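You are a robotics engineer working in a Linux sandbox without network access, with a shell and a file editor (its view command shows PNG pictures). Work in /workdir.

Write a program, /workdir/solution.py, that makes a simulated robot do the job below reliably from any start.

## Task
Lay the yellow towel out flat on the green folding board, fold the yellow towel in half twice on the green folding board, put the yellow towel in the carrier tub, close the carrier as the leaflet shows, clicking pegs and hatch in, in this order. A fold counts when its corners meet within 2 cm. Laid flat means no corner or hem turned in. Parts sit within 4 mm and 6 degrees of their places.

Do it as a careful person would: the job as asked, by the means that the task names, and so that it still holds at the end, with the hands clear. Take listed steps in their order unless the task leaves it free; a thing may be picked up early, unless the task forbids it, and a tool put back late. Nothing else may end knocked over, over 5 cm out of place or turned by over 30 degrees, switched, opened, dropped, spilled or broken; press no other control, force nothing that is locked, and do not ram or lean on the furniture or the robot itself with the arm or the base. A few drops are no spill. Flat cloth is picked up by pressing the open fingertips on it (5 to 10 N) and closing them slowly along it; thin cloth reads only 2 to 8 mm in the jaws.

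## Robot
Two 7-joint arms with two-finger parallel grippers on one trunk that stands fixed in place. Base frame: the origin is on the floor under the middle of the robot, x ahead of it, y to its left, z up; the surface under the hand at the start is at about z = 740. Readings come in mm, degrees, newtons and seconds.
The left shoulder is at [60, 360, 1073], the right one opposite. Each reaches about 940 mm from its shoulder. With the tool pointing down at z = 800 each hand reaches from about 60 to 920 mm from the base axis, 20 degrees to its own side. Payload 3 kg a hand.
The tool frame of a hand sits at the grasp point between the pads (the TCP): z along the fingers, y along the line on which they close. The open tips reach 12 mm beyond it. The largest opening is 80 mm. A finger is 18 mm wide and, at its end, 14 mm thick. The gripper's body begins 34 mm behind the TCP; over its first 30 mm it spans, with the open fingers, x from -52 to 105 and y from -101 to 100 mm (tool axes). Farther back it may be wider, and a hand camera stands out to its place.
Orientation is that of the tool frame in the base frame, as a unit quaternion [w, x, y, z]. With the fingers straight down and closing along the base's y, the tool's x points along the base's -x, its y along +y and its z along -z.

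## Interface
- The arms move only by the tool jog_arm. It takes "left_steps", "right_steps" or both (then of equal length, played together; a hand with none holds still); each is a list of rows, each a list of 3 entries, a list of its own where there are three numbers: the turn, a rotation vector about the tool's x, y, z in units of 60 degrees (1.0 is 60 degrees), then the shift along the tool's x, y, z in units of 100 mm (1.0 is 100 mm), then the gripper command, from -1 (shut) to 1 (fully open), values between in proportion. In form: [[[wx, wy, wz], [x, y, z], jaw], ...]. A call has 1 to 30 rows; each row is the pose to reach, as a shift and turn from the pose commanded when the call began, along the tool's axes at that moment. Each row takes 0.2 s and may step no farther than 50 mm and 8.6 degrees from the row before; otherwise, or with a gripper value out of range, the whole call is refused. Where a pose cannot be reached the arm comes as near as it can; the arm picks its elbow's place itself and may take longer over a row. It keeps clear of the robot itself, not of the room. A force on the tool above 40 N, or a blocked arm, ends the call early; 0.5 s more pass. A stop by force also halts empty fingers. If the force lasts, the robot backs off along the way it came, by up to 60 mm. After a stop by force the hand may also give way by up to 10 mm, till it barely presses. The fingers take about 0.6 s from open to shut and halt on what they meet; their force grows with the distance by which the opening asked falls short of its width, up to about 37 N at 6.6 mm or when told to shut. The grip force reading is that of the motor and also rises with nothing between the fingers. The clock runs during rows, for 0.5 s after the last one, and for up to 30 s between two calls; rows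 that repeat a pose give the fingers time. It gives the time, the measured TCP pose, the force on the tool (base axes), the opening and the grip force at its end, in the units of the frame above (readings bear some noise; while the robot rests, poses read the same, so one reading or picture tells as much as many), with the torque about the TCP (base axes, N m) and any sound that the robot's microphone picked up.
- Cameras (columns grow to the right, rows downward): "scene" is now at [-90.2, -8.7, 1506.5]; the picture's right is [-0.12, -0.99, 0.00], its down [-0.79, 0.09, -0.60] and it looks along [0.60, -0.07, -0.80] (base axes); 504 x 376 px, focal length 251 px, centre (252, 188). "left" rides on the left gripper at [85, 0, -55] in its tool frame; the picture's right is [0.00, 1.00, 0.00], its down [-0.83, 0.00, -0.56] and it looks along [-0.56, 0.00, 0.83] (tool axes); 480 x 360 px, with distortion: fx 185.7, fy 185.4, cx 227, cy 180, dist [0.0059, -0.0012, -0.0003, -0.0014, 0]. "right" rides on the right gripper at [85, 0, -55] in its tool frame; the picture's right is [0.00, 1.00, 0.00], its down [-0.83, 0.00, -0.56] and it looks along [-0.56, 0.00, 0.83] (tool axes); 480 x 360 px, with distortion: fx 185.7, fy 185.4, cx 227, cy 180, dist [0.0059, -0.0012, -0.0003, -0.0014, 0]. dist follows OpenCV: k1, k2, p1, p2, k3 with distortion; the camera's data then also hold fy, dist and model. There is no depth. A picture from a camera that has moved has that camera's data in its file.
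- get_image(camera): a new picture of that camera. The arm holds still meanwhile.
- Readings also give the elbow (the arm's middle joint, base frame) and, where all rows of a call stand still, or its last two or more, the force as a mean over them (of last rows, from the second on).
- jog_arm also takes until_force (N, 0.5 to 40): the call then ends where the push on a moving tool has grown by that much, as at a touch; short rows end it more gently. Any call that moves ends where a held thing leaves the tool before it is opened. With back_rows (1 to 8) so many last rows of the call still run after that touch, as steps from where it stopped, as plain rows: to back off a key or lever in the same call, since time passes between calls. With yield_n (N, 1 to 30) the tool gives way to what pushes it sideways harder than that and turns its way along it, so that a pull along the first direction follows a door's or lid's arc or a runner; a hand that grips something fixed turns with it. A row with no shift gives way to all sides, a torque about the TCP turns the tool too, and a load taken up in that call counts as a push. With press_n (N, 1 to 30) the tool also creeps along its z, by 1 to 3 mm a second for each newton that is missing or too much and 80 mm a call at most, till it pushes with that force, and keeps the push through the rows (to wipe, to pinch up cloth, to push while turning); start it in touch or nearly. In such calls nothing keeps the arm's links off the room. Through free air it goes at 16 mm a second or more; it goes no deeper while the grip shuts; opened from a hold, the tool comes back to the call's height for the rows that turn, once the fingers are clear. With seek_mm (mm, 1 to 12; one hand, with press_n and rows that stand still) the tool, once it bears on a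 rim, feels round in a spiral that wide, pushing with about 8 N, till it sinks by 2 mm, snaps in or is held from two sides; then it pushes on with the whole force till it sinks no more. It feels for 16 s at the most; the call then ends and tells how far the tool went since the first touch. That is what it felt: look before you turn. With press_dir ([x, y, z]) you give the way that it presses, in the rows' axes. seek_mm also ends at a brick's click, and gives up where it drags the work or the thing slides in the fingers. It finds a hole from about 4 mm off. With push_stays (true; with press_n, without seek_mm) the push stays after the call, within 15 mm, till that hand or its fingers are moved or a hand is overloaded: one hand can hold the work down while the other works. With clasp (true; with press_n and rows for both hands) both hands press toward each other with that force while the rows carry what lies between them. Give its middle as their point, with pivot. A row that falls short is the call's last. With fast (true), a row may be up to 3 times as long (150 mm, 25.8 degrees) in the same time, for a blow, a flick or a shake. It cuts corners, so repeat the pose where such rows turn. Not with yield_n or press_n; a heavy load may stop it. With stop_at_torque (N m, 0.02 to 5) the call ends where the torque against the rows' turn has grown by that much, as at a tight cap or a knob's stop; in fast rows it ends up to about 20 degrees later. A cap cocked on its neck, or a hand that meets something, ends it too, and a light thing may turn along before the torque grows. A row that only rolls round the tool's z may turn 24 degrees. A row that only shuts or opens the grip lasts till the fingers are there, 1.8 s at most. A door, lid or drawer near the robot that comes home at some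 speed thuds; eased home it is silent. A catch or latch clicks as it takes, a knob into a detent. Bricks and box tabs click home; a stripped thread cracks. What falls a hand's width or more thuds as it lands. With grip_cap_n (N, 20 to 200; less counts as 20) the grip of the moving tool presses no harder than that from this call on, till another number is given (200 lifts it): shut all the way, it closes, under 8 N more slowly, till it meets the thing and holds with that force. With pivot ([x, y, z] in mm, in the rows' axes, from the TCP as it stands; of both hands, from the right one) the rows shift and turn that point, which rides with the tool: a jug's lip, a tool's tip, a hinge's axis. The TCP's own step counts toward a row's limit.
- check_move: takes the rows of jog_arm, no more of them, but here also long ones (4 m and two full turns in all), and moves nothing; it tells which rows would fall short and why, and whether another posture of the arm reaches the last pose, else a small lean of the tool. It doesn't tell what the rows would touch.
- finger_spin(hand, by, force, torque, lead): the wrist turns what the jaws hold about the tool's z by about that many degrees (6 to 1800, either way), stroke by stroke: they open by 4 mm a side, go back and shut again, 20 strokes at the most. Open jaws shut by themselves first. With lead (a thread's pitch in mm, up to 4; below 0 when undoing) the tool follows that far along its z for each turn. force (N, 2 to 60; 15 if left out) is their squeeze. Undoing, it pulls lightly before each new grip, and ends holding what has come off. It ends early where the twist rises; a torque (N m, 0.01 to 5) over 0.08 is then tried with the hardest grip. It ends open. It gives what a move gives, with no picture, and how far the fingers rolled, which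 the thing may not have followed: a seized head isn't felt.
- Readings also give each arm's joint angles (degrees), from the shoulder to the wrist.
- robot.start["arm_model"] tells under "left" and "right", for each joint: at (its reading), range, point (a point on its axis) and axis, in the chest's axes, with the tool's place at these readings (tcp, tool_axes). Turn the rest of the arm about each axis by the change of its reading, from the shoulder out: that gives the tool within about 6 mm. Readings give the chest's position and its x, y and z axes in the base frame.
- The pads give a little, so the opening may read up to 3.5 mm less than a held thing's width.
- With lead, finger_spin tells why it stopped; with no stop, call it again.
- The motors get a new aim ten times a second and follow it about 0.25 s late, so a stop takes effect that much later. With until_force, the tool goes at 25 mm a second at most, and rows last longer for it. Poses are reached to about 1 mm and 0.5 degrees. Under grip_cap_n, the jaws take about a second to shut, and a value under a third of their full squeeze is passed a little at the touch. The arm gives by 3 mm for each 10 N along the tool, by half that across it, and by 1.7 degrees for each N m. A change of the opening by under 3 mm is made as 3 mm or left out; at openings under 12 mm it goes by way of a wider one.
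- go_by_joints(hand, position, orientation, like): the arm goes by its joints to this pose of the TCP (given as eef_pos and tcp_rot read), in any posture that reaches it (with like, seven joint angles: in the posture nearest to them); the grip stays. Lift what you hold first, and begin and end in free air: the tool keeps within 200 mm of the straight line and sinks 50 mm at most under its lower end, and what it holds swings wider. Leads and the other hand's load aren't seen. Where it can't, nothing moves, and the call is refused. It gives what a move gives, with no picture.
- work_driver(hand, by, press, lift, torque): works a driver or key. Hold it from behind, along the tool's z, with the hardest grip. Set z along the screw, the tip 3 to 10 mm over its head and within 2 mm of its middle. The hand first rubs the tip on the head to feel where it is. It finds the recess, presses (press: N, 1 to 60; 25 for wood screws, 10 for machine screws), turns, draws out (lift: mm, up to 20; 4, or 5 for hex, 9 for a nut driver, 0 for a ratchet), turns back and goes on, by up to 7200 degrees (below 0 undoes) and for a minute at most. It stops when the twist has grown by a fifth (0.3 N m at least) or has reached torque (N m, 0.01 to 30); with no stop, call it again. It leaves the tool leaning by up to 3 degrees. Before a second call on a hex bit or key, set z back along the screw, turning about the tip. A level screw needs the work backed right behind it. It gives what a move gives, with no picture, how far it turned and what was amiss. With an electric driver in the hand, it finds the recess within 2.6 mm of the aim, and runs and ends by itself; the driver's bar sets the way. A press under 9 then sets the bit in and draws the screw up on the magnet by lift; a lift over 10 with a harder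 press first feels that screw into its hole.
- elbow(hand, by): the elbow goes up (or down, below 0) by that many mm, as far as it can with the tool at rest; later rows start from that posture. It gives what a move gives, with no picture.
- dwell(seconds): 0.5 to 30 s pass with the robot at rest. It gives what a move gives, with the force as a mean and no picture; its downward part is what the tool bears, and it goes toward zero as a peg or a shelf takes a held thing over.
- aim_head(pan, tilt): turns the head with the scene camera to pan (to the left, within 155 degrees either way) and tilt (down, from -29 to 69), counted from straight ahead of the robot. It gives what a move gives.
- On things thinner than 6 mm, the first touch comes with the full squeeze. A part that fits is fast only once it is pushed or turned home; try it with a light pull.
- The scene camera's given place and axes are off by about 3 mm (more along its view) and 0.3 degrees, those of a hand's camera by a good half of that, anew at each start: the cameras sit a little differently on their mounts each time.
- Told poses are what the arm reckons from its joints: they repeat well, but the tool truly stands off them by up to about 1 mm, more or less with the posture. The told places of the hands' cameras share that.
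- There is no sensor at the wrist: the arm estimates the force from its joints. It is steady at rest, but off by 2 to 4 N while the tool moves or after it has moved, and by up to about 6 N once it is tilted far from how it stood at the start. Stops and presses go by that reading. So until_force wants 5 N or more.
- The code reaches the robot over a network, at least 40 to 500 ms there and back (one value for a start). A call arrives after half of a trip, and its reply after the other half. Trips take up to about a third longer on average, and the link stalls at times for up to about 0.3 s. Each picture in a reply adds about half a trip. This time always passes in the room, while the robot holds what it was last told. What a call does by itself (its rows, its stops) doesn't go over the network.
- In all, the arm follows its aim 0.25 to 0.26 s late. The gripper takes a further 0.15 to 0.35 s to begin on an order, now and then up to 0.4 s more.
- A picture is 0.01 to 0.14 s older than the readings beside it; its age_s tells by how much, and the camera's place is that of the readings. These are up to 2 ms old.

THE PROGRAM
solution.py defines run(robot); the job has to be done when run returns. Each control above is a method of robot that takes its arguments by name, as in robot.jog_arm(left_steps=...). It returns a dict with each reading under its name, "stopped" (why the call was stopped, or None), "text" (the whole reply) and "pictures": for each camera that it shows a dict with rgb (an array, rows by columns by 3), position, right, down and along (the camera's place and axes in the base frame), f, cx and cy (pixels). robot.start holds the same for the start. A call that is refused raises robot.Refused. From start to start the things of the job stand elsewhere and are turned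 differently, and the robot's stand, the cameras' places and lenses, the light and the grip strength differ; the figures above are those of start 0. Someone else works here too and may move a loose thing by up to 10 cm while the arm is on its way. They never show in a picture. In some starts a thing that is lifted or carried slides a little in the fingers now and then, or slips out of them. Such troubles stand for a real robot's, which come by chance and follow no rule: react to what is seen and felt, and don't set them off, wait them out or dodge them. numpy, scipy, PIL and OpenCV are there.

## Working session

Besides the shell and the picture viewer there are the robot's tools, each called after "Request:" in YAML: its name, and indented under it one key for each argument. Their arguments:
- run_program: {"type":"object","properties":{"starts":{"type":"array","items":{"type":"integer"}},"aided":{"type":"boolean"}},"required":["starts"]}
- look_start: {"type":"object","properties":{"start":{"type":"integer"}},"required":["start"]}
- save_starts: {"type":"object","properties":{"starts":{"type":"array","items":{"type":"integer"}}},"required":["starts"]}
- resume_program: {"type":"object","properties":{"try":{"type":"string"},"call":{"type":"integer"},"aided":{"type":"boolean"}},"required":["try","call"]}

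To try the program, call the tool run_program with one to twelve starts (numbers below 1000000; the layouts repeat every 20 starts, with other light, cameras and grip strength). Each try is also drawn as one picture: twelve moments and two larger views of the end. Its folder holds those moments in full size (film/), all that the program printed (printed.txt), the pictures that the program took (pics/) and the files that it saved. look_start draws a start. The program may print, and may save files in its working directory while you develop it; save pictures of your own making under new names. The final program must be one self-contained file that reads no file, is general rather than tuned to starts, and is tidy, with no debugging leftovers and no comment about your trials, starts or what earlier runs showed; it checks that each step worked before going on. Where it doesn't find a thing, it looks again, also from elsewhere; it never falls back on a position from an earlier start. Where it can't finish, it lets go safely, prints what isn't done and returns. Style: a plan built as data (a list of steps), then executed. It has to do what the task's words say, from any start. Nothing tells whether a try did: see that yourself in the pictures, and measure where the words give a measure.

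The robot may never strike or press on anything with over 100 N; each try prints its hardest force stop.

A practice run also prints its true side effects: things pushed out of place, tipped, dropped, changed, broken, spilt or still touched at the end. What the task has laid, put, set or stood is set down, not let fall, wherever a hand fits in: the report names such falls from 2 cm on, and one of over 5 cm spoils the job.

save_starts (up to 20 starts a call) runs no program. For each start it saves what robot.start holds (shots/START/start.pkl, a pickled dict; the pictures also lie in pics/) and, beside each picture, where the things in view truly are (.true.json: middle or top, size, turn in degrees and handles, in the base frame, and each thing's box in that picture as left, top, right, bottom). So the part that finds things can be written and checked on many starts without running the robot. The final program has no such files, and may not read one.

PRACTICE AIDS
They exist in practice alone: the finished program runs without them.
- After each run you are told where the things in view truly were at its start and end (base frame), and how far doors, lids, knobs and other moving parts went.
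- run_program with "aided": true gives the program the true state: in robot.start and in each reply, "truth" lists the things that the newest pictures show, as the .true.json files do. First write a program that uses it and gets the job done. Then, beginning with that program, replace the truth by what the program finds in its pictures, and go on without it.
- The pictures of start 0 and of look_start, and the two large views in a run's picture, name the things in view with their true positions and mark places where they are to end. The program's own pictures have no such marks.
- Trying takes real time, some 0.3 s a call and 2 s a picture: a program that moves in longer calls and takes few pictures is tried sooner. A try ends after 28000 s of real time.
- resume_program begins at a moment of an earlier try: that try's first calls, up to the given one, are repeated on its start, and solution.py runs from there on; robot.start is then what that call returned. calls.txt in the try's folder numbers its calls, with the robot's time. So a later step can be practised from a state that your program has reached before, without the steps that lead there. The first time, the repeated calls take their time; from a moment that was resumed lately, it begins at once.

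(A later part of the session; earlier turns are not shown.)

```bash
cd /workdir/dev; cat p0_head.py p1_geometry.py p2_camera.py p3_arm.py
```

```text
"""Fold the towel twice, lay it in the tub and close the carrier as the leaflet shows.

Lengths are in mm, angles in degrees, forces in newtons; poses are 4 x 4 frames.
"""
import collections
import itertools

import cv2
import numpy as np
from scipy.optimize import least_squares, minimize
from scipy.spatial.transform import Rotation

X, Y, Z = np.eye(3)
LEFT, RIGHT = HANDS = ('left', 'right')
SIDE = {LEFT: 1, RIGHT: -1}
OTHER = {LEFT: RIGHT, RIGHT: LEFT}

# The robot.
TIP = 12.0
OPEN = 80.0
CAMERA_AT = np.array([85.0, 0.0, -55.0])
CAMERA_LEAN = 34.2
PAD_MIDDLE = (0.4, 5.0, 1.9)
ELBOW_RANGE = (32.0, 166.0)
JOINT_ROOM = 22.0
OTHER_SHOULDER_ROOM = 275.0
POSTURES = ((0, 15, 0, 120, 0, 50, -45), (45, 25, -55, 120, 25, 50, -45), (-45, 25, 55, 120, -25, 50, -45),
            (-45, 10, 55, 155, 140, -10, -130), (25, 10, -45, 158, -125, -10, 90),
            (-60, 8, 50, 160, -140, 0, -60), (60, 8, -50, 160, 140, 0, -100))
CRUISE = 900.0

# The large things: each frame lies in the middle of the underside, with x along the table's depth once in place.
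TABLE = 740.0
BOARD_TOP = TABLE + 16
PLATE = 73.0
SEAT = 53.0
SHEET = (420.0, 300.0)
SHEET_LEAN = 28.0

# The small parts are turned bodies, as (z, radius); each frame lies in the middle of what the jaws take.
PROFILES = {
    'peg': ((-26.5, 2.5), (-24.5, 4), (-8.5, 4), (-8.5, 10), (8.5, 10)),
    'hatch': ((-19.5, 23), (-11, 23), (-11, 28), (-8, 28), (-8, 10), (8, 10)),
    'bottle': ((-60, 3), (-43, 3), (-43, 13), (-32, 13), (-32, 17), (32, 17)),
}
RADII = {'peg': 10.0, 'hatch': 10.0, 'bottle': 17.0}

# Boxes that hold each thing, by two corners.
SHAPES = {
    'board': [((-150, -205, 0), (150, 205, 16))],
    'tub': [((-128, -98, 0), (128, 98, 62)), ((-159, -16, 38), (159, 16, 53))],
    'cover': [((-128, -98, 0), (128, 98, PLATE)), ((-132, -102, 0), (132, 102, 13)),
              ((-159, -16, 0), (159, 16, 8.5)), ((-7, -35, PLATE), (7, 35, 110))],
    'leaflet': [((0, -210, -45), (300, 210, 1)), ((140, -210, -90), (300, 210, 0))],
    'peg-block': [((-50, -28, 0), (50, 28, 22))],
    'bottle-block': [((-70, -32, 0), (70, 32, 22)), ((-52, -18, 0), (52, 18, 34))],
    'peg': [((-10, -10, -8.5), (10, 10, 8.5)), ((-4, -4, -26.5), (4, 4, 0))],
    'hatch': [((-26, -26, -19.5), (26, 26, -8)), ((-10, -10, -8), (10, 10, 8))],
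    'bottle': [((-17, -17, -43), (17, 17, 32)), ((-4, -4, -60), (4, 4, 0))],
}

# Colours as log(red / green), log(blue / green) under white light.
COLOURS = {'red': (1.0, -0.7), 'blue': (-0.62, 0.33), 'lime': (-0.66, -0.72), 'green': (-0.39, -0.13),
           'wood': (0.2, -0.42), 'yellow': (0.28, -1.2), 'pale': (-0.115, 0.07)}


class Trouble(Exception):
    """A try at a step did not work."""


# ---------------------------------------------------------------- geometry

def unit(vector):
    vector = np.asarray(vector, float)
    return vector / np.linalg.norm(vector, axis=-1, keepdims=True)


def turn(axis, degrees):
    return Rotation.from_rotvec(unit(axis) * np.radians(degrees)).as_matrix()


def heading(vector):
    return np.degrees(np.arctan2(vector[1], vector[0]))


def toward(degrees):
    return np.array([np.cos(np.radians(degrees)), np.sin(np.radians(degrees)), 0.0])


def wrap(degrees, period=360):
    return (degrees + period / 2) % period - period / 2


def at_height(point, z):
    return np.array([point[0], point[1], z], float)


def span(a, b):
    """Level distance between two points."""
    return float(np.hypot(a[0] - b[0], a[1] - b[1]))


def tool(yaw=0.0, pitch=0.0, roll=0.0):
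    """Fingers down with the camera behind them, facing yaw; pitch points them forward."""
    return turn(Z, yaw) @ turn(Y, -pitch) @ turn(X, roll) @ np.diag([-1.0, 1.0, -1.0])


def frame(position, rotation=np.eye(3)):
    pose = np.eye(4)
    pose[:3, :3], pose[:3, 3] = rotation, position
    return pose


def level(x, y, z, yaw):
    return frame([x, y, z], turn(Z, yaw))


def shifted(pose, by):
    return frame(pose[:3, 3] + by, pose[:3, :3])


def backed(pose, distance):
    return shifted(pose, -distance * pose[:3, 2])


def carry(pose, points):
    """Points of a frame, in the frame above it."""
    return np.asarray(points, float) @ pose[:3, :3].T + pose[:3, 3]


def rotation_vectors(matrices):
    """Axis times angle, in radians, for many rotations."""
    axes = (matrices - matrices.transpose(0, 2, 1))[:, [2, 0, 1], [1, 2, 0]]
    sines = np.linalg.norm(axes, axis=1) + 1e-12
    return axes * (np.arctan2(sines, np.trace(matrices, axis1=1, axis2=2) - 1) / sines)[:, None]


def angle_between(a, b):
    return np.degrees(Rotation.from_matrix(a[:3, :3].T @ b[:3, :3]).magnitude())


def blend(a, b, share):
    swing = Rotation.from_matrix(a[:3, :3].T @ b[:3, :3]).as_rotvec()
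    return frame(a[:3, 3] + (b[:3, 3] - a[:3, 3]) * share,
                 a[:3, :3] @ Rotation.from_rotvec(swing * share).as_matrix())


def lattice(*values):
    return np.array(list(itertools.product(*values)), float)


def kind_of(name):
    return name.split()[0]


# ---------------------------------------------------------------- pictures

class Picture:
    """One picture with its camera, white-balanced, and with the hand's own parts masked."""

    def __init__(self, raw, white=None, hand=None, opening=OPEN):
        self.position = np.array(raw['position'], float)
        self.axes = unit([raw['right'], raw['down'], raw['along']])
        self.lens = np.array([[raw['f'], 0, raw['cx']], [0, raw.get('fy', raw['f']), raw['cy']], [0, 0, 1]], float)
        self.distortion = np.array(raw.get('dist', np.zeros(5)), float)
        self.hand, self.opening = hand, opening
        self.rgb = np.asarray(raw['rgb'], np.float32) + 4
        self.seen = np.ones(self.rgb.shape[:2], bool)
        self.white = self.table_tint() if white is None else white
        self.rgb /= self.white.astype(np.float32)
        self.light = self.rgb.mean(2)
        soft = np.log(cv2.GaussianBlur(self.rgb, (0, 0), 0.7))
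        self.chroma = np.dstack([soft[..., 0] - soft[..., 1], soft[..., 2] - soft[..., 1]])

    def project(self, points):
        local = (np.asarray(points, float) - self.position) @ self.axes.T
        x, y = np.moveaxis(np.clip(local[..., :2] / np.maximum(local[..., 2:], 1), -3, 3), -1, 0)
        k1, k2, p1, p2, _ = self.distortion
        square = x * x + y * y
        radial = 1 + square * (k1 + square * k2)
        bent = np.stack([x * radial + 2 * p1 * x * y + p2 * (square + 2 * x * x),
                         y * radial + 2 * p2 * x * y + p1 * (square + 2 * y * y)], -1)
        return bent * np.diag(self.lens)[:2] + self.lens[:2, 2]

    def rays(self, pixels):
        flat = cv2.undistortPoints(np.asarray(pixels, float).reshape(-1, 1, 2), self.lens, self.distortion)[:, 0]
        return flat @ self.axes[:2] + self.axes[2]

    def on_level(self, pixels, z):
        rays = self.rays(pixels)
        return self.position + rays * (z - self.position[2]) / np.minimum(rays[:, 2:], -1e-3)

    def sample(self, layer, points):
        """A layer's values at a two-dimensional array of points; NaN where they are not seen."""
        pixels = self.project(points).astype(np.float32)
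        return cv2.remap(np.where(self.seen, layer, np.nan).astype(np.float32), pixels[..., 0], pixels[..., 1],
                         cv2.INTER_LINEAR, borderValue=np.nan)

    def table_tint(self):
        """The colour cast, from the grey table."""
        spots = lattice(np.arange(300, 860, 8), np.arange(-560, 560, 8), [TABLE])[None]
        colours = np.stack([self.sample(self.rgb[..., band], spots)[0] for band in range(3)], 1)
        colours = colours[(colours.min(1) > 50) & (colours.max(1) < 256)]
        tints, tint = np.log(colours / colours[:, 1:2]), np.zeros(3)
        for radius in (0.45, 0.25, 0.12, 0.07):
            near = tints[np.linalg.norm(tints - tint, axis=1) < radius]
            tint = np.median(near, 0) if len(near) else tint
        return np.exp(tint)

    def colour(self, name):
        """How fully each pixel has one of the things' colours: 0 for grey and other hues, about 1 for it."""
        sample = np.array(COLOURS[name])
        along = self.chroma @ sample / (sample @ sample)
        across = np.abs(self.chroma @ [-sample[1], sample[0]]) / (sample @ sample)
        return np.where(across < 0.1 + 0.28 * along, along, 0).clip(0, None)

    def mix(self, *weights):
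        return self.rgb @ np.array(weights, np.float32)

    def cover_up(self, points, grow):
        """The pixels within the outline of some points."""
        mask = np.zeros(self.seen.shape, np.uint8)
        cv2.fillConvexPoly(mask, cv2.convexHull(self.project(points).round().astype(np.int32)), 1)
        return cv2.dilate(mask, np.ones((2 * grow + 1,) * 2, np.uint8)) > 0

    def mask_hand(self):
        half = self.opening / 2
        parts = [lattice([-15, 15], [-102, 102], [-34, -50])]
        for side in (-1, 1):
            parts.append(lattice([-9, 9], side * (half + np.array([0, 14])), [-6, TIP]))
            parts.append(np.vstack([lattice([-10, 10], side * (half + np.array([6, 15])), [-3]),
                                    lattice([-12, 12], side * (half + np.array([8, 27])), [-24, -34])]))
        for part in parts:
            self.seen &= ~self.cover_up(carry(self.hand, part), 3)

    def place_by_pads(self):
        """Where in the tool frame the camera sits, by the two black finger pads; None if they are unclear."""
        system, target = np.zeros((3, 3)), np.zeros(3)
        for side in (-1, 1):
            pad = np.array(PAD_MIDDLE) * [1, side, 1] + [0, side * self.opening / 2, 0]
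            u, v = self.project(carry(self.hand, pad)).round().astype(int)
            patch = self.light[v - 36:v + 37, u - 30:u + 31]
            black = np.median(patch[30:43, 24:37])
            _, labels = cv2.connectedComponents((patch < black + 22).astype(np.uint8))
            blob = cv2.morphologyEx((labels == labels[36, 30]).astype(np.uint8), cv2.MORPH_CLOSE, np.ones((7, 7)))
            rim = cv2.dilate(blob, np.ones((7, 7))) > cv2.dilate(blob, np.ones((5, 5)))
            if not 900 < blob.sum() < 1500 or np.percentile(patch[rim], 10) < black + 32:
                return None
            around = cv2.blur(patch * rim, (13, 13)) / np.maximum(cv2.blur(rim.astype(np.float32), (13, 13)), 1e-3)
            weight = np.clip((around - patch) / np.maximum(around - black, 1), 0, 1) * cv2.dilate(blob, np.ones((5, 5)))
            moments = cv2.moments(np.maximum(weight, cv2.erode(blob, np.ones((5, 5)))).astype(np.float32))
            middle = [u - 30 + moments['m10'] / moments['m00'], v - 36 + moments['m01'] / moments['m00']]
            ray = unit(self.rays(middle)[0] @ self.hand[:3, :3])
            system += np.eye(3) - np.outer(ray, ray)
            target += pad - ray * (ray @ pad)
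        return np.linalg.solve(system, target)

    def patches(self, mask, z, lengths, widths):
        """Patches of a mask laid on a level, within ranges of size, as frames with x along them; largest first."""
        count, labels = cv2.connectedComponents((mask & self.seen).astype(np.uint8))
        found = []
        for label in 1 + np.flatnonzero(np.bincount(labels.ravel(), minlength=count)[1:] >= 4):
            points = self.on_level(np.argwhere(labels == label)[:, ::-1], z)
            (x, y), (length, width), yaw = cv2.minAreaRect(points[:, :2].astype(np.float32))
            if length < width:
                length, width, yaw = width, length, yaw + 90
            pixel = np.linalg.norm([x, y, z] - self.position) / self.lens[0, 0]
            if (lengths[0] < length + pixel < lengths[1] and widths[0] < width + pixel < widths[1]
                    and 230 < x < 1100 and abs(y) < 750):
                found.append((len(points) * pixel ** 2, level(x, y, z, wrap(yaw, 180))))
        return [pose for _, pose in sorted(found, key=lambda patch: -patch[0])]


def rectangle(half_x, half_y, z, pitch, middle=(0, 0), corner=0.0, outward=1):
    """Points along a rectangle's sides, each with its normal: rows of x, y, z, nx, ny, nz."""
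    rows = []
    for normal, depth, half in ((X, half_x, half_y), (-X, half_x, half_y), (Y, half_y, half_x), (-Y, half_y, half_x)):
        count = max(int(2 * (half - corner) / pitch), 1)
        for along in ((np.arange(count) + 0.5) / count * 2 - 1) * max(half - corner, 0):
            rows.append([*(normal * depth + np.cross(Z, normal) * along + [*middle, z]), *(outward * normal)])
    return np.array(rows)


def circle(x, radius, z, count, outward=1):
    normals = np.array([toward(angle) for angle in np.arange(count) * 360 / count])
    return np.hstack([normals * radius + [x, 0, z], outward * normals])


def fit_edges(picture, layer, edges, pose, reaches, free=(0, 1, 5), wall=0.0):
    """Move a pose till the model's edges lie where the layer falls most steeply along their normals.

    free picks from the shifts along and the turns about the base's axes. Where a wall of that height faces
    the camera, its foot counts as the edge. Gives the pose and the share of the edges in view that agree.
    """
    agree = 0.0
    for reach in reaches:
        points, normals = carry(pose, edges[:, :3]), edges[:, 3:] @ pose[:3, :3].T
        points -= np.outer(((points - picture.position) * normals).sum(1) < 0, wall * pose[:3, 2])
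        sight = points - picture.position
        pixel = np.median(sight @ picture.axes[2]) / picture.lens[0, 0]
        steps = np.arange(-reach - pixel, reach + 1.2 * pixel, pixel / 3)
        profiles = picture.sample(layer, points[:, None] + steps[None, :, None] * normals[:, None])
        used = np.isfinite(profiles).all(1)
        if used.sum() < max(8, len(edges) / 10):
            return pose, 0.0
        points, normals, sight = points[used], normals[used], sight[used]
        fall = profiles[used, :-4] - profiles[used, 4:]
        strength = fall.max(1)
        near = np.abs(np.arange(fall.shape[1]) - fall.argmax(1)[:, None]) <= 6
        peak = np.clip(fall - strength[:, None] / 2, 0, None) * near + 1e-9
        offsets = peak @ steps[2:-2] / peak.sum(1)
        weights = np.clip(strength / max(np.percentile(strength, 70), 1e-6), 0.02, 1)
        lean = normals - np.outer((normals * sight).sum(1) / (sight @ pose[:3, 2]), pose[:3, 2])
        effect = np.hstack([lean, np.cross(points - pose[:3, 3], lean) / 100])[:, list(free)]
        change, miss = np.zeros(len(free)), offsets
        for width in np.geomspace(reach, 0.6 * pixel, 6):
            trust = weights / (1 + (miss / width) ** 2) ** 2
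            change = np.linalg.solve(effect.T * trust @ effect + 0.02 * np.eye(len(free)), effect.T * trust @ offsets)
            miss = offsets - effect @ change
        twist = np.zeros(6)
        twist[list(free)] = change
        pose = frame(pose[:3, 3] + twist[:3], Rotation.from_rotvec(twist[3:] / 100).as_matrix() @ pose[:3, :3])
        agree = float(np.mean((np.abs(miss) < pixel) & (weights > 0.25)))
    return pose, agree


def fit_shape(picture, mask, profile, place, guesses, steps):
    """Fit a turned body, given as (z, radius) along its axis, to a soft mask.

    place makes its pose from some numbers, which are tried from each guess. Gives the pose and the overlap.
    """
    ring = np.array([toward(angle) for angle in range(0, 360, 18)])
    rings = np.array([ring * radius + z * Z for z, radius in profile])
    pixels = np.vstack([picture.project(carry(place(guess), rings)).reshape(-1, 2) for guess in guesses])
    slack = 4 + 0.15 * np.ptp(pixels, axis=0).max()
    low, high = (pixels.min(0) - slack).astype(int), (pixels.max(0) + slack).astype(int)
    if (high - low).max() > 400:
        return place(guesses[0]), 0.0
    seen, observed = (cv2.warpAffine(layer.astype(np.float32), np.hstack([np.eye(2), -low[:, None]]), (high - low).tolist())
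                      for layer in (picture.seen, mask * picture.seen))
    seen = seen > 0
    if not observed.any():
        return place(guesses[0]), 0.0
    zoom = int(np.clip(200 / (high - low).max(), 2, 6))

    def draw(numbers):
        outline = ((picture.project(carry(place(numbers), rings)) - low + 0.5) * zoom - 0.5) * 16
        canvas = np.zeros(np.array(seen.shape) * zoom, np.uint8)
        for pair in zip(outline, outline[1:]):
            cv2.fillConvexPoly(canvas, cv2.convexHull(np.vstack(pair).astype(np.int32)), 255, shift=4)
        small = cv2.resize(canvas, seen.shape[::-1], interpolation=cv2.INTER_AREA).astype(np.float32)
        return cv2.GaussianBlur(small / 255, (0, 0), 1.0)

    def misfit(numbers):
        return float((np.abs(draw(numbers) - observed) ** 2)[seen].sum())

    def descend(numbers, scale, rounds):
        simplex = np.vstack([numbers, numbers + np.diag(steps) * scale])
        result = minimize(misfit, numbers, method='Nelder-Mead', options={'initial_simplex': simplex, 'maxfev': rounds})
        return result.fun, result.x

    starts = sorted((np.array(guess, float) for guess in guesses), key=misfit)[:3]
    _, best = min((descend(start, 1, 40) for start in starts), key=lambda result: result[0])
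    _, best = descend(best, 0.3, 90)
    drawn = draw(best)
    shown = (drawn * seen).sum() / max(drawn.sum(), 1)
    near = seen & (cv2.dilate(drawn, np.ones((2 * int(slack / 2) + 1,) * 2)) > 0.3)
    overlap = np.minimum(drawn, observed)[near].sum() / max(np.maximum(drawn, observed)[near].sum(), 1)
    return place(best), float(overlap * shown ** 0.4)


# ---------------------------------------------------------------- arms and obstacles

class Arm:
    """Kinematics of one arm, for many postures at once."""

    def __init__(self, model, chest):
        self.zero = np.array(model['at'], float)
        self.low, self.high = np.array(model['range'], float).T
        self.low[3], self.high[3] = ELBOW_RANGE
        self.points = carry(chest, model['point'])
        self.axes = unit(model['axis']) @ chest[:3, :3].T
        axes = Rotation.from_matrix(np.array(model['tool_axes'], float).T).as_matrix()
        self.tool = chest @ frame(model['tcp'], axes)

    def forward(self, angles):
        """Tool poses, and a point and the axis of each joint."""
        moved = np.tile(np.eye(4), (len(angles), 1, 1))
        points, axes = [], []
        for point, axis, angle in zip(self.points, self.axes, np.radians(angles - self.zero).T):
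            points.append(moved[:, :3, :3] @ point + moved[:, :3, 3])
            axes.append(moved[:, :3, :3] @ axis)
            skew = np.cross(np.eye(3), axis)
            joint = np.tile(np.eye(4), (len(angles), 1, 1))
            joint[:, :3, :3] += (np.sin(angle)[:, None, None] * skew
                                 + (1 - np.cos(angle))[:, None, None] * (skew @ skew))
            joint[:, :3, 3] = point - joint[:, :3, :3] @ point
            moved = moved @ joint
        return moved @ self.tool, np.stack(points, 1), np.stack(axes, 1)

    def strain(self, angles):
        """How awkward postures are, and the slope of that."""
        under = np.clip(1 - (angles - self.low) / JOINT_ROOM, 0, None)
        over = np.clip(1 - (self.high - angles) / JOINT_ROOM, 0, None)
        twist = np.array([0, 0, 0.4, 0, 0.2, 0, 0]) / 90 ** 2
        cost = (2 * under ** 2 + 2 * over ** 2 + twist * angles ** 2).sum(1)
        return cost, 4 * (over - under) / JOINT_ROOM + 2 * twist * angles

    def refine(self, poses, angles, rounds=12, free_roll=False):
        """Postures near the given ones that reach the poses, and their strain."""
        low, high = self.low + 1, self.high - 1
        if free_roll:
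            low[6], high[6] = -np.inf, np.inf
        for count in range(rounds):
            reached, points, axes = self.forward(angles)
            swing = poses[:, :3, :3] @ reached[:, :3, :3].transpose(0, 2, 1)
            error = np.hstack([(poses[:, :3, 3] - reached[:, :3, 3]) / 200, rotation_vectors(swing)])
            levers = np.cross(axes, reached[:, None, :3, 3] - points) / 200
            jacobian = np.concatenate([levers, axes], 2).transpose(0, 2, 1)
            ease = np.zeros_like(angles)
            if not free_roll and count < rounds - 3:
                ease = np.clip(-2.0 * self.strain(angles)[1], -0.15, 0.15)
            rest = error[..., None] - jacobian @ ease[..., None]
            gram = jacobian @ jacobian.transpose(0, 2, 1) + 0.004 * np.eye(6)
            step = ease + (jacobian.transpose(0, 2, 1) @ np.linalg.solve(gram, rest))[..., 0]
            step /= np.maximum(1, np.abs(step).max(1, keepdims=True) / 0.6)
            angles = np.clip(angles + np.degrees(step), low, high)
        apart = np.linalg.norm(points[:, 4] - self.points[1] * [1, -1, 1], axis=1) - OTHER_SHOULDER_ROOM
        reaches = (np.linalg.norm(error, axis=1) < 0.004) & (apart > 0)
        return angles, np.where(reaches, self.strain(angles)[0] + np.clip(1 - apart / 25, 0, 1) ** 2, np.inf)

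    def postures(self, poses):
        """From each of the usual postures in turn, one that reaches each pose, and its strain."""
        out = poses[:, :3, 3] - self.points[0]
        facing = np.degrees(np.arctan2(out[:, 1], out[:, 0])) * np.sign(self.axes[0, 2])
        seeds = np.concatenate([np.array(seed, float) + np.outer(facing, np.eye(7)[0]) for seed in POSTURES])
        targets = np.concatenate([poses] * len(POSTURES))
        angles, _ = self.refine(targets, seeds, 8, free_roll=True)
        middle = (self.low[6] + self.high[6]) / 2
        angles[:, 6] = middle + wrap(angles[:, 6] - middle)
        return self.refine(targets, angles, 20)

    def solve(self, poses):
        """The easiest posture for each pose, and its strain (infinite out of reach)."""
        return easiest(*self.postures(np.asarray(poses)))

    def links(self, angles):
        """Tool poses, and balls (x, y, z, radius) that hold the forearm and the wrist."""
        poses, points, _ = self.forward(angles)
        shares = np.linspace(0, 1, 6)[None, :, None]
        centres = points[:, 3, None] * (1 - shares) + points[:, 4, None] * shares
        return poses, np.concatenate([centres, np.full((len(angles), 6, 1), 68.0)], 2)


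def easiest(angles, costs):
    """Of the postures found for each pose, the one that costs least."""
    costs = costs.reshape(len(POSTURES), -1)
    return angles.reshape(*costs.shape, 7)[costs.argmin(0), np.arange(costs.shape[1])], costs.min(0)


def hand_balls(opening, margin=0.0):
    """The hand as balls (x, y, z, radius) in the tool frame; the fingertips get no margin."""
    half = opening / 2
    tips = [lattice([-8, 8], side * (half + np.array([1, 13])), [0, 11], [1]) for side in (-1, 1)]
    parts = [lattice([-11, 11], side * (half + np.array([out - 10, out])), [z], [1])
             for side in (-1, 1) for out, z in ((21, -12), (29, -24))]
    parts += [lattice([-14, 14], np.linspace(-92, 92, 15), [-40], [6]),
              lattice([-14, 14], np.linspace(-96, 96, 9), [-56], [8]),
              lattice([-22, 22], np.linspace(-90, 90, 7), [-80, -100], [11]),
              lattice([-49, -31], [-12, 12], [-48, -63, -78], [4]),
              lattice([0], [0], [-125, -160, -200], [50]),
              lattice([0], [0], [-240], [55])]
    parts += [lattice([x], [-11, 11], [z], [3]) for x, z in ((93, -50), (76, -62), (108, -68), (92, -80), (52, -82))]
    return np.vstack([np.vstack(tips), np.vstack(parts) + [0, 0, 0, margin]])


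def box(pose, low, high):
    """An obstacle from two corners in a thing's frame: the way into its axes, and its half sizes."""
    low, high = np.array(low, float), np.array(high, float)
    return np.linalg.inv(pose @ frame((low + high) / 2)), (high - low) / 2


def clearance(balls, boxes):
    """Least distance from each set of balls to the boxes."""
    least = np.full(len(balls), np.inf)
    centres = balls[..., :3].reshape(-1, 3).T
    for inward, half in boxes:
        beyond = np.abs(inward[:3, :3] @ centres + inward[:3, 3:]) - half[:, None]
        distance = np.sqrt((np.maximum(beyond, 0) ** 2).sum(0)) + np.minimum(beyond.max(0), 0)
        least = np.minimum(least, (distance.reshape(balls.shape[:2]) - balls[..., 3]).min(1))
    return least


def posed(balls, poses):
    """Balls of the tool frame in the base frame, for each tool pose."""
    poses = np.asarray(poses)
    centres = balls[:, :3] @ poses[:, :3, :3].transpose(0, 2, 1) + poses[:, None, :3, 3]
    return np.concatenate([centres, np.broadcast_to(balls[:, 3:], centres.shape[:2] + (1,))], 2)
```

```bash
cd /workdir/dev; cat p4_robot.py
```

```text
# ---------------------------------------------------------------- moving

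class Hands:
    """The two arms, moved in absolute poses and kept clear of the known things."""

    def __init__(self, robot):
        self.robot = robot
        self.reading = robot.start
        chest = frame(self.reading['chest position'], np.array(self.reading['chest axes'], float).T)
        self.arms = {hand: Arm(self.reading['arm_model'][hand], chest) for hand in HANDS}
        self.grip = {hand: OPEN for hand in HANDS}
        self.load = {hand: np.empty((0, 4)) for hand in HANDS}
        self.things = {}
        self.clicked = False

    def pose(self, hand):
        w, x, y, z = self.reading[hand + '_tcp_rot']
        return frame(self.reading[hand + '_eef_pos'], Rotation.from_quat([x, y, z, w]).as_matrix())

    def angles(self, hand):
        return np.array(self.reading[hand + '_joint angles'], float)

    def opening(self, hand):
        return self.reading[hand + '_opening']

    def force(self, hand):
        return np.array(self.reading[hand + '_contact_force'], float)

    def free(self):
        return [hand for hand in HANDS if not len(self.load[hand])]

    def obstacles(self, without=()):
        boxes = [box(frame([0, 0, TABLE]), (230, -1500, -100), (1500, 1500, 0))]
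        for name, pose in self.things.items():
            if name not in without:
                boxes += [box(pose, *corners) for corners in SHAPES[kind_of(name)]]
        return boxes

    def room(self, hand, angles, opening, without=(), load=None, margin=0.0):
        """Least distance of arm, hand and load from the obstacles, for each posture."""
        poses, links = self.arms[hand].links(angles)
        balls = np.vstack([hand_balls(opening, margin), self.load[hand] if load is None else load])
        return clearance(np.concatenate([posed(balls, poses), links], 1), self.obstacles(without))

    def rate(self, hand, courses, opening, without=()):
        """How awkward and how tight each course of poses is for the empty hand, and the posture to begin it in."""
        courses = np.asarray(courses)
        first, costs = self.arms[hand].postures(courses[:, 0])
        usable = np.flatnonzero(np.isfinite(costs))
        angles, room = first[usable], np.inf
        for poses in courses[usable % len(courses)].transpose(1, 0, 2, 3):
            angles, strain = self.arms[hand].refine(poses, angles)
            costs[usable] = np.maximum(costs[usable], strain)
            room = np.minimum(room, self.room(hand, angles, opening, without, np.empty((0, 4)), 16))
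        costs[usable] += np.where(room < -14.5, np.inf, np.clip(-room, 0, None) ** 2 / 100)
        return easiest(first, costs)[::-1]

    def choose(self, hands, courses, opening, prices=0.0):
        """The best of some courses: the hand, the course's number and the posture to begin it in."""
        rated = {hand: self.rate(hand, courses, opening) for hand in hands}
        cost, hand, number = min((cost, hand, number) for hand in hands
                                 for number, cost in enumerate(rated[hand][0] + prices))
        if cost > 1.5: log('CHOOSE', hand, number, cost)
        if not np.isfinite(cost):
            raise Trouble(f'there is no room to work at {courses[0][0][:3, 3].round()}')
        return hand, number, rated[hand][1][number]

    def follow(self, paths, **options):
        """Play rows of (pose, opening) for one or both hands; tells why it stopped, if it did."""
        count = len(next(iter(paths.values())))
        origins = {hand: self.pose(hand) for hand in paths}
        for first in range(0, count, 30):
            steps = {}
            for hand, path in paths.items():
                rows = path[first:first + 30]
                local = np.linalg.inv(origins[hand]) @ np.array([pose for pose, _ in rows])
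                turns = np.degrees(Rotation.from_matrix(local[:, :3, :3]).as_rotvec()) / 60
                steps[hand + '_steps'] = [[spin.tolist(), (pose[:3, 3] / 100).tolist(), 2 * float(opening) / OPEN - 1]
                                          for spin, pose, (_, opening) in zip(turns, local, rows)]
                origins[hand], self.grip[hand] = rows[-1]
            self.reading = self.robot.jog_arm(**steps, **options)
            self.clicked |= any(sound in str(self.reading.get('heard')) for sound in ('snap', 'click'))
            if self.reading['stopped']:
                return self.reading['stopped']
        return None

    def through(self, ways, step=40.0, opening=None, hold=0, **options):
        """Go along straight lines through lists of poses, the hands keeping pace."""
        here = {hand: self.pose(hand) for hand in ways}
        paths = {hand: [] for hand in ways}
        for goals in zip(*ways.values()):
            legs = list(zip(ways, goals))
            count = int(max(max(np.linalg.norm(goal[:3, 3] - here[hand][:3, 3]) / step,
                                angle_between(here[hand], goal) / 8) for hand, goal in legs)) + 1
            for hand, goal in legs:
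                grip = self.grip[hand] if opening is None else opening
                paths[hand] += [(blend(here[hand], goal, (row + 1) / count), grip) for row in range(count)]
                here[hand] = goal
        return self.follow({hand: path + path[-1:] * hold for hand, path in paths.items()}, **options)

    def move(self, hand, *poses, **options):
        """Go through the poses; being stopped on the way is trouble."""
        stopped = self.through({hand: poses}, **options)
        if stopped:
            raise Trouble(f'the {hand} hand was {stopped}')

    def jaws(self, hands, *openings, **options):
        return self.follow({hand: [(self.pose(hand), opening) for opening in openings] for hand in hands}, **options)

    def swing(self, hand, pose, angles):
        """Go by the joints to a pose in a given posture."""
        x, y, z, w = Rotation.from_matrix(pose[:3, :3]).as_quat()
        self.reading = self.robot.go_by_joints(hand=hand, position=pose[:3, 3].tolist(),
                                               orientation=[w, x, y, z], like=angles.tolist())
        if self.reading['stopped']:
            raise Trouble(f"the {hand} hand was {self.reading['stopped']}")

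    def route(self, hand, goal, angles):
        """Where to leave and where to arrive so that the swing between them is clear, or None."""
        arm, options = self.arms[hand], []
        ends = []
        for pose, posture in ((self.pose(hand), self.angles(hand)), (goal, angles)):
            lifts = np.arange(0, max(1100 - pose[2, 3], 1), 35.0)
            poses = np.array([shifted(pose, lift * Z) for lift in lifts])
            postures, strain = arm.refine(poses, np.tile(posture, (len(lifts), 1)), 6)
            postures[0], strain[0] = posture, 0
            room = self.room(hand, postures, self.grip[hand])
            fine = np.logical_and.accumulate(np.isfinite(strain) & (room >= min(room[0], 5) - 2))
            price = lifts + 4 * np.clip(CRUISE - poses[:, 2, 3], 0, None)
            ends.append(list(zip(price[fine], poses[fine], postures[fine])))
        for (up, leave, first), (down, arrive, last) in itertools.product(*ends):
            options.append((up + down, leave, first, arrive, last))
        for _, leave, first, arrive, last in sorted(options, key=lambda option: option[0]):
            path = np.linspace(first, last, 24)
            room = self.room(hand, path, self.grip[hand])
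            need = np.minimum(30, np.minimum(room[0] + 6 * np.arange(24), room[-1] + 6 * np.arange(24)[::-1]) - 2)
            if (room >= np.maximum(need, 4)).all():
                return leave, arrive, last
        return None

    def rest_pose(self, hand):
        return frame([160, 960 * SIDE[hand], 1080], tool(80 * SIDE[hand]))

    def park(self, hand):
        if np.linalg.norm(self.pose(hand)[:3, 3] - self.rest_pose(hand)[:3, 3]) > 20:
            self.travel(hand, self.rest_pose(hand), alone=False)

    def travel(self, hand, goal, angles=None, opening=None, alone=True, detour=True):
        """Go through free air to a pose: up, across by the joints, and down."""
        if alone:
            self.park(OTHER[hand])
        if opening is not None and abs(opening - self.grip[hand]) > 1:
            self.jaws([hand], opening)
        if angles is None:
            (angles,), (strain,) = self.arms[hand].solve([goal])
            if not np.isfinite(strain):
                raise Trouble(f'the {hand} hand cannot reach {goal[:3, 3].round()}')
        route = self.route(hand, goal, angles)
        if route:
            leave, arrive, last = route
            if leave[2, 3] > self.pose(hand)[2, 3] + 1:
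                self.move(hand, leave)
            try:
                self.swing(hand, arrive, last)
                if arrive[2, 3] > goal[2, 3] + 1:
                    self.move(hand, goal, step=30)
                return
            except self.robot.Refused:
                pass
        if not detour:
            raise Trouble(f'the {hand} hand finds no way to {goal[:3, 3].round()}')
        self.travel(hand, frame([520, 300 * SIDE[hand], 1060], tool(0)), alone=False, detour=False)
        self.travel(hand, goal, angles, alone=False, detour=False)

    def viewpoint(self, target, distance, hands=HANDS, slant=0.0, without=(), yaws=range(-180, 180, 30)):
        """The hand, pose and posture that best show the target from that far, near that slant."""
        choices = lattice(yaws, (0, 17, CAMERA_LEAN, 50))
        poses, eyes = [], []
        for facing, lean in choices:
            rotation = tool(facing, lean - CAMERA_LEAN)
            eyes.append(target - distance * tool(facing, lean)[:, 2])
            poses.append(frame(eyes[-1] - rotation @ CAMERA_AT, rotation))
        sight = target + np.linspace(0.25, 1, 12)[None, :, None] * (np.array(eyes) - target)[:, None]
        hidden = clearance(np.dstack([sight, np.full(sight.shape[:2], 15.0)]), self.obstacles(without)[1:]) < 0
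        price = np.abs(choices[:, 0]) / 150 + np.abs(choices[:, 1] - slant) / 30 + 5 * hidden
        best = []
        for hand in hands:
            angles, strain = self.arms[hand].solve(poses)
            cost = price + strain + np.where(self.room(hand, angles, OPEN) < 20, np.inf, 0)
            cost += span(self.pose(hand)[:3, 3], target) / 1500
            best.append((cost.min(), hand, poses[cost.argmin()], angles[cost.argmin()]))
        cost, hand, pose, angles = min(best, key=lambda choice: choice[0])
        if not np.isfinite(cost):
            raise Trouble(f'no hand can look at {np.round(target)}')
        return hand, pose, angles
```

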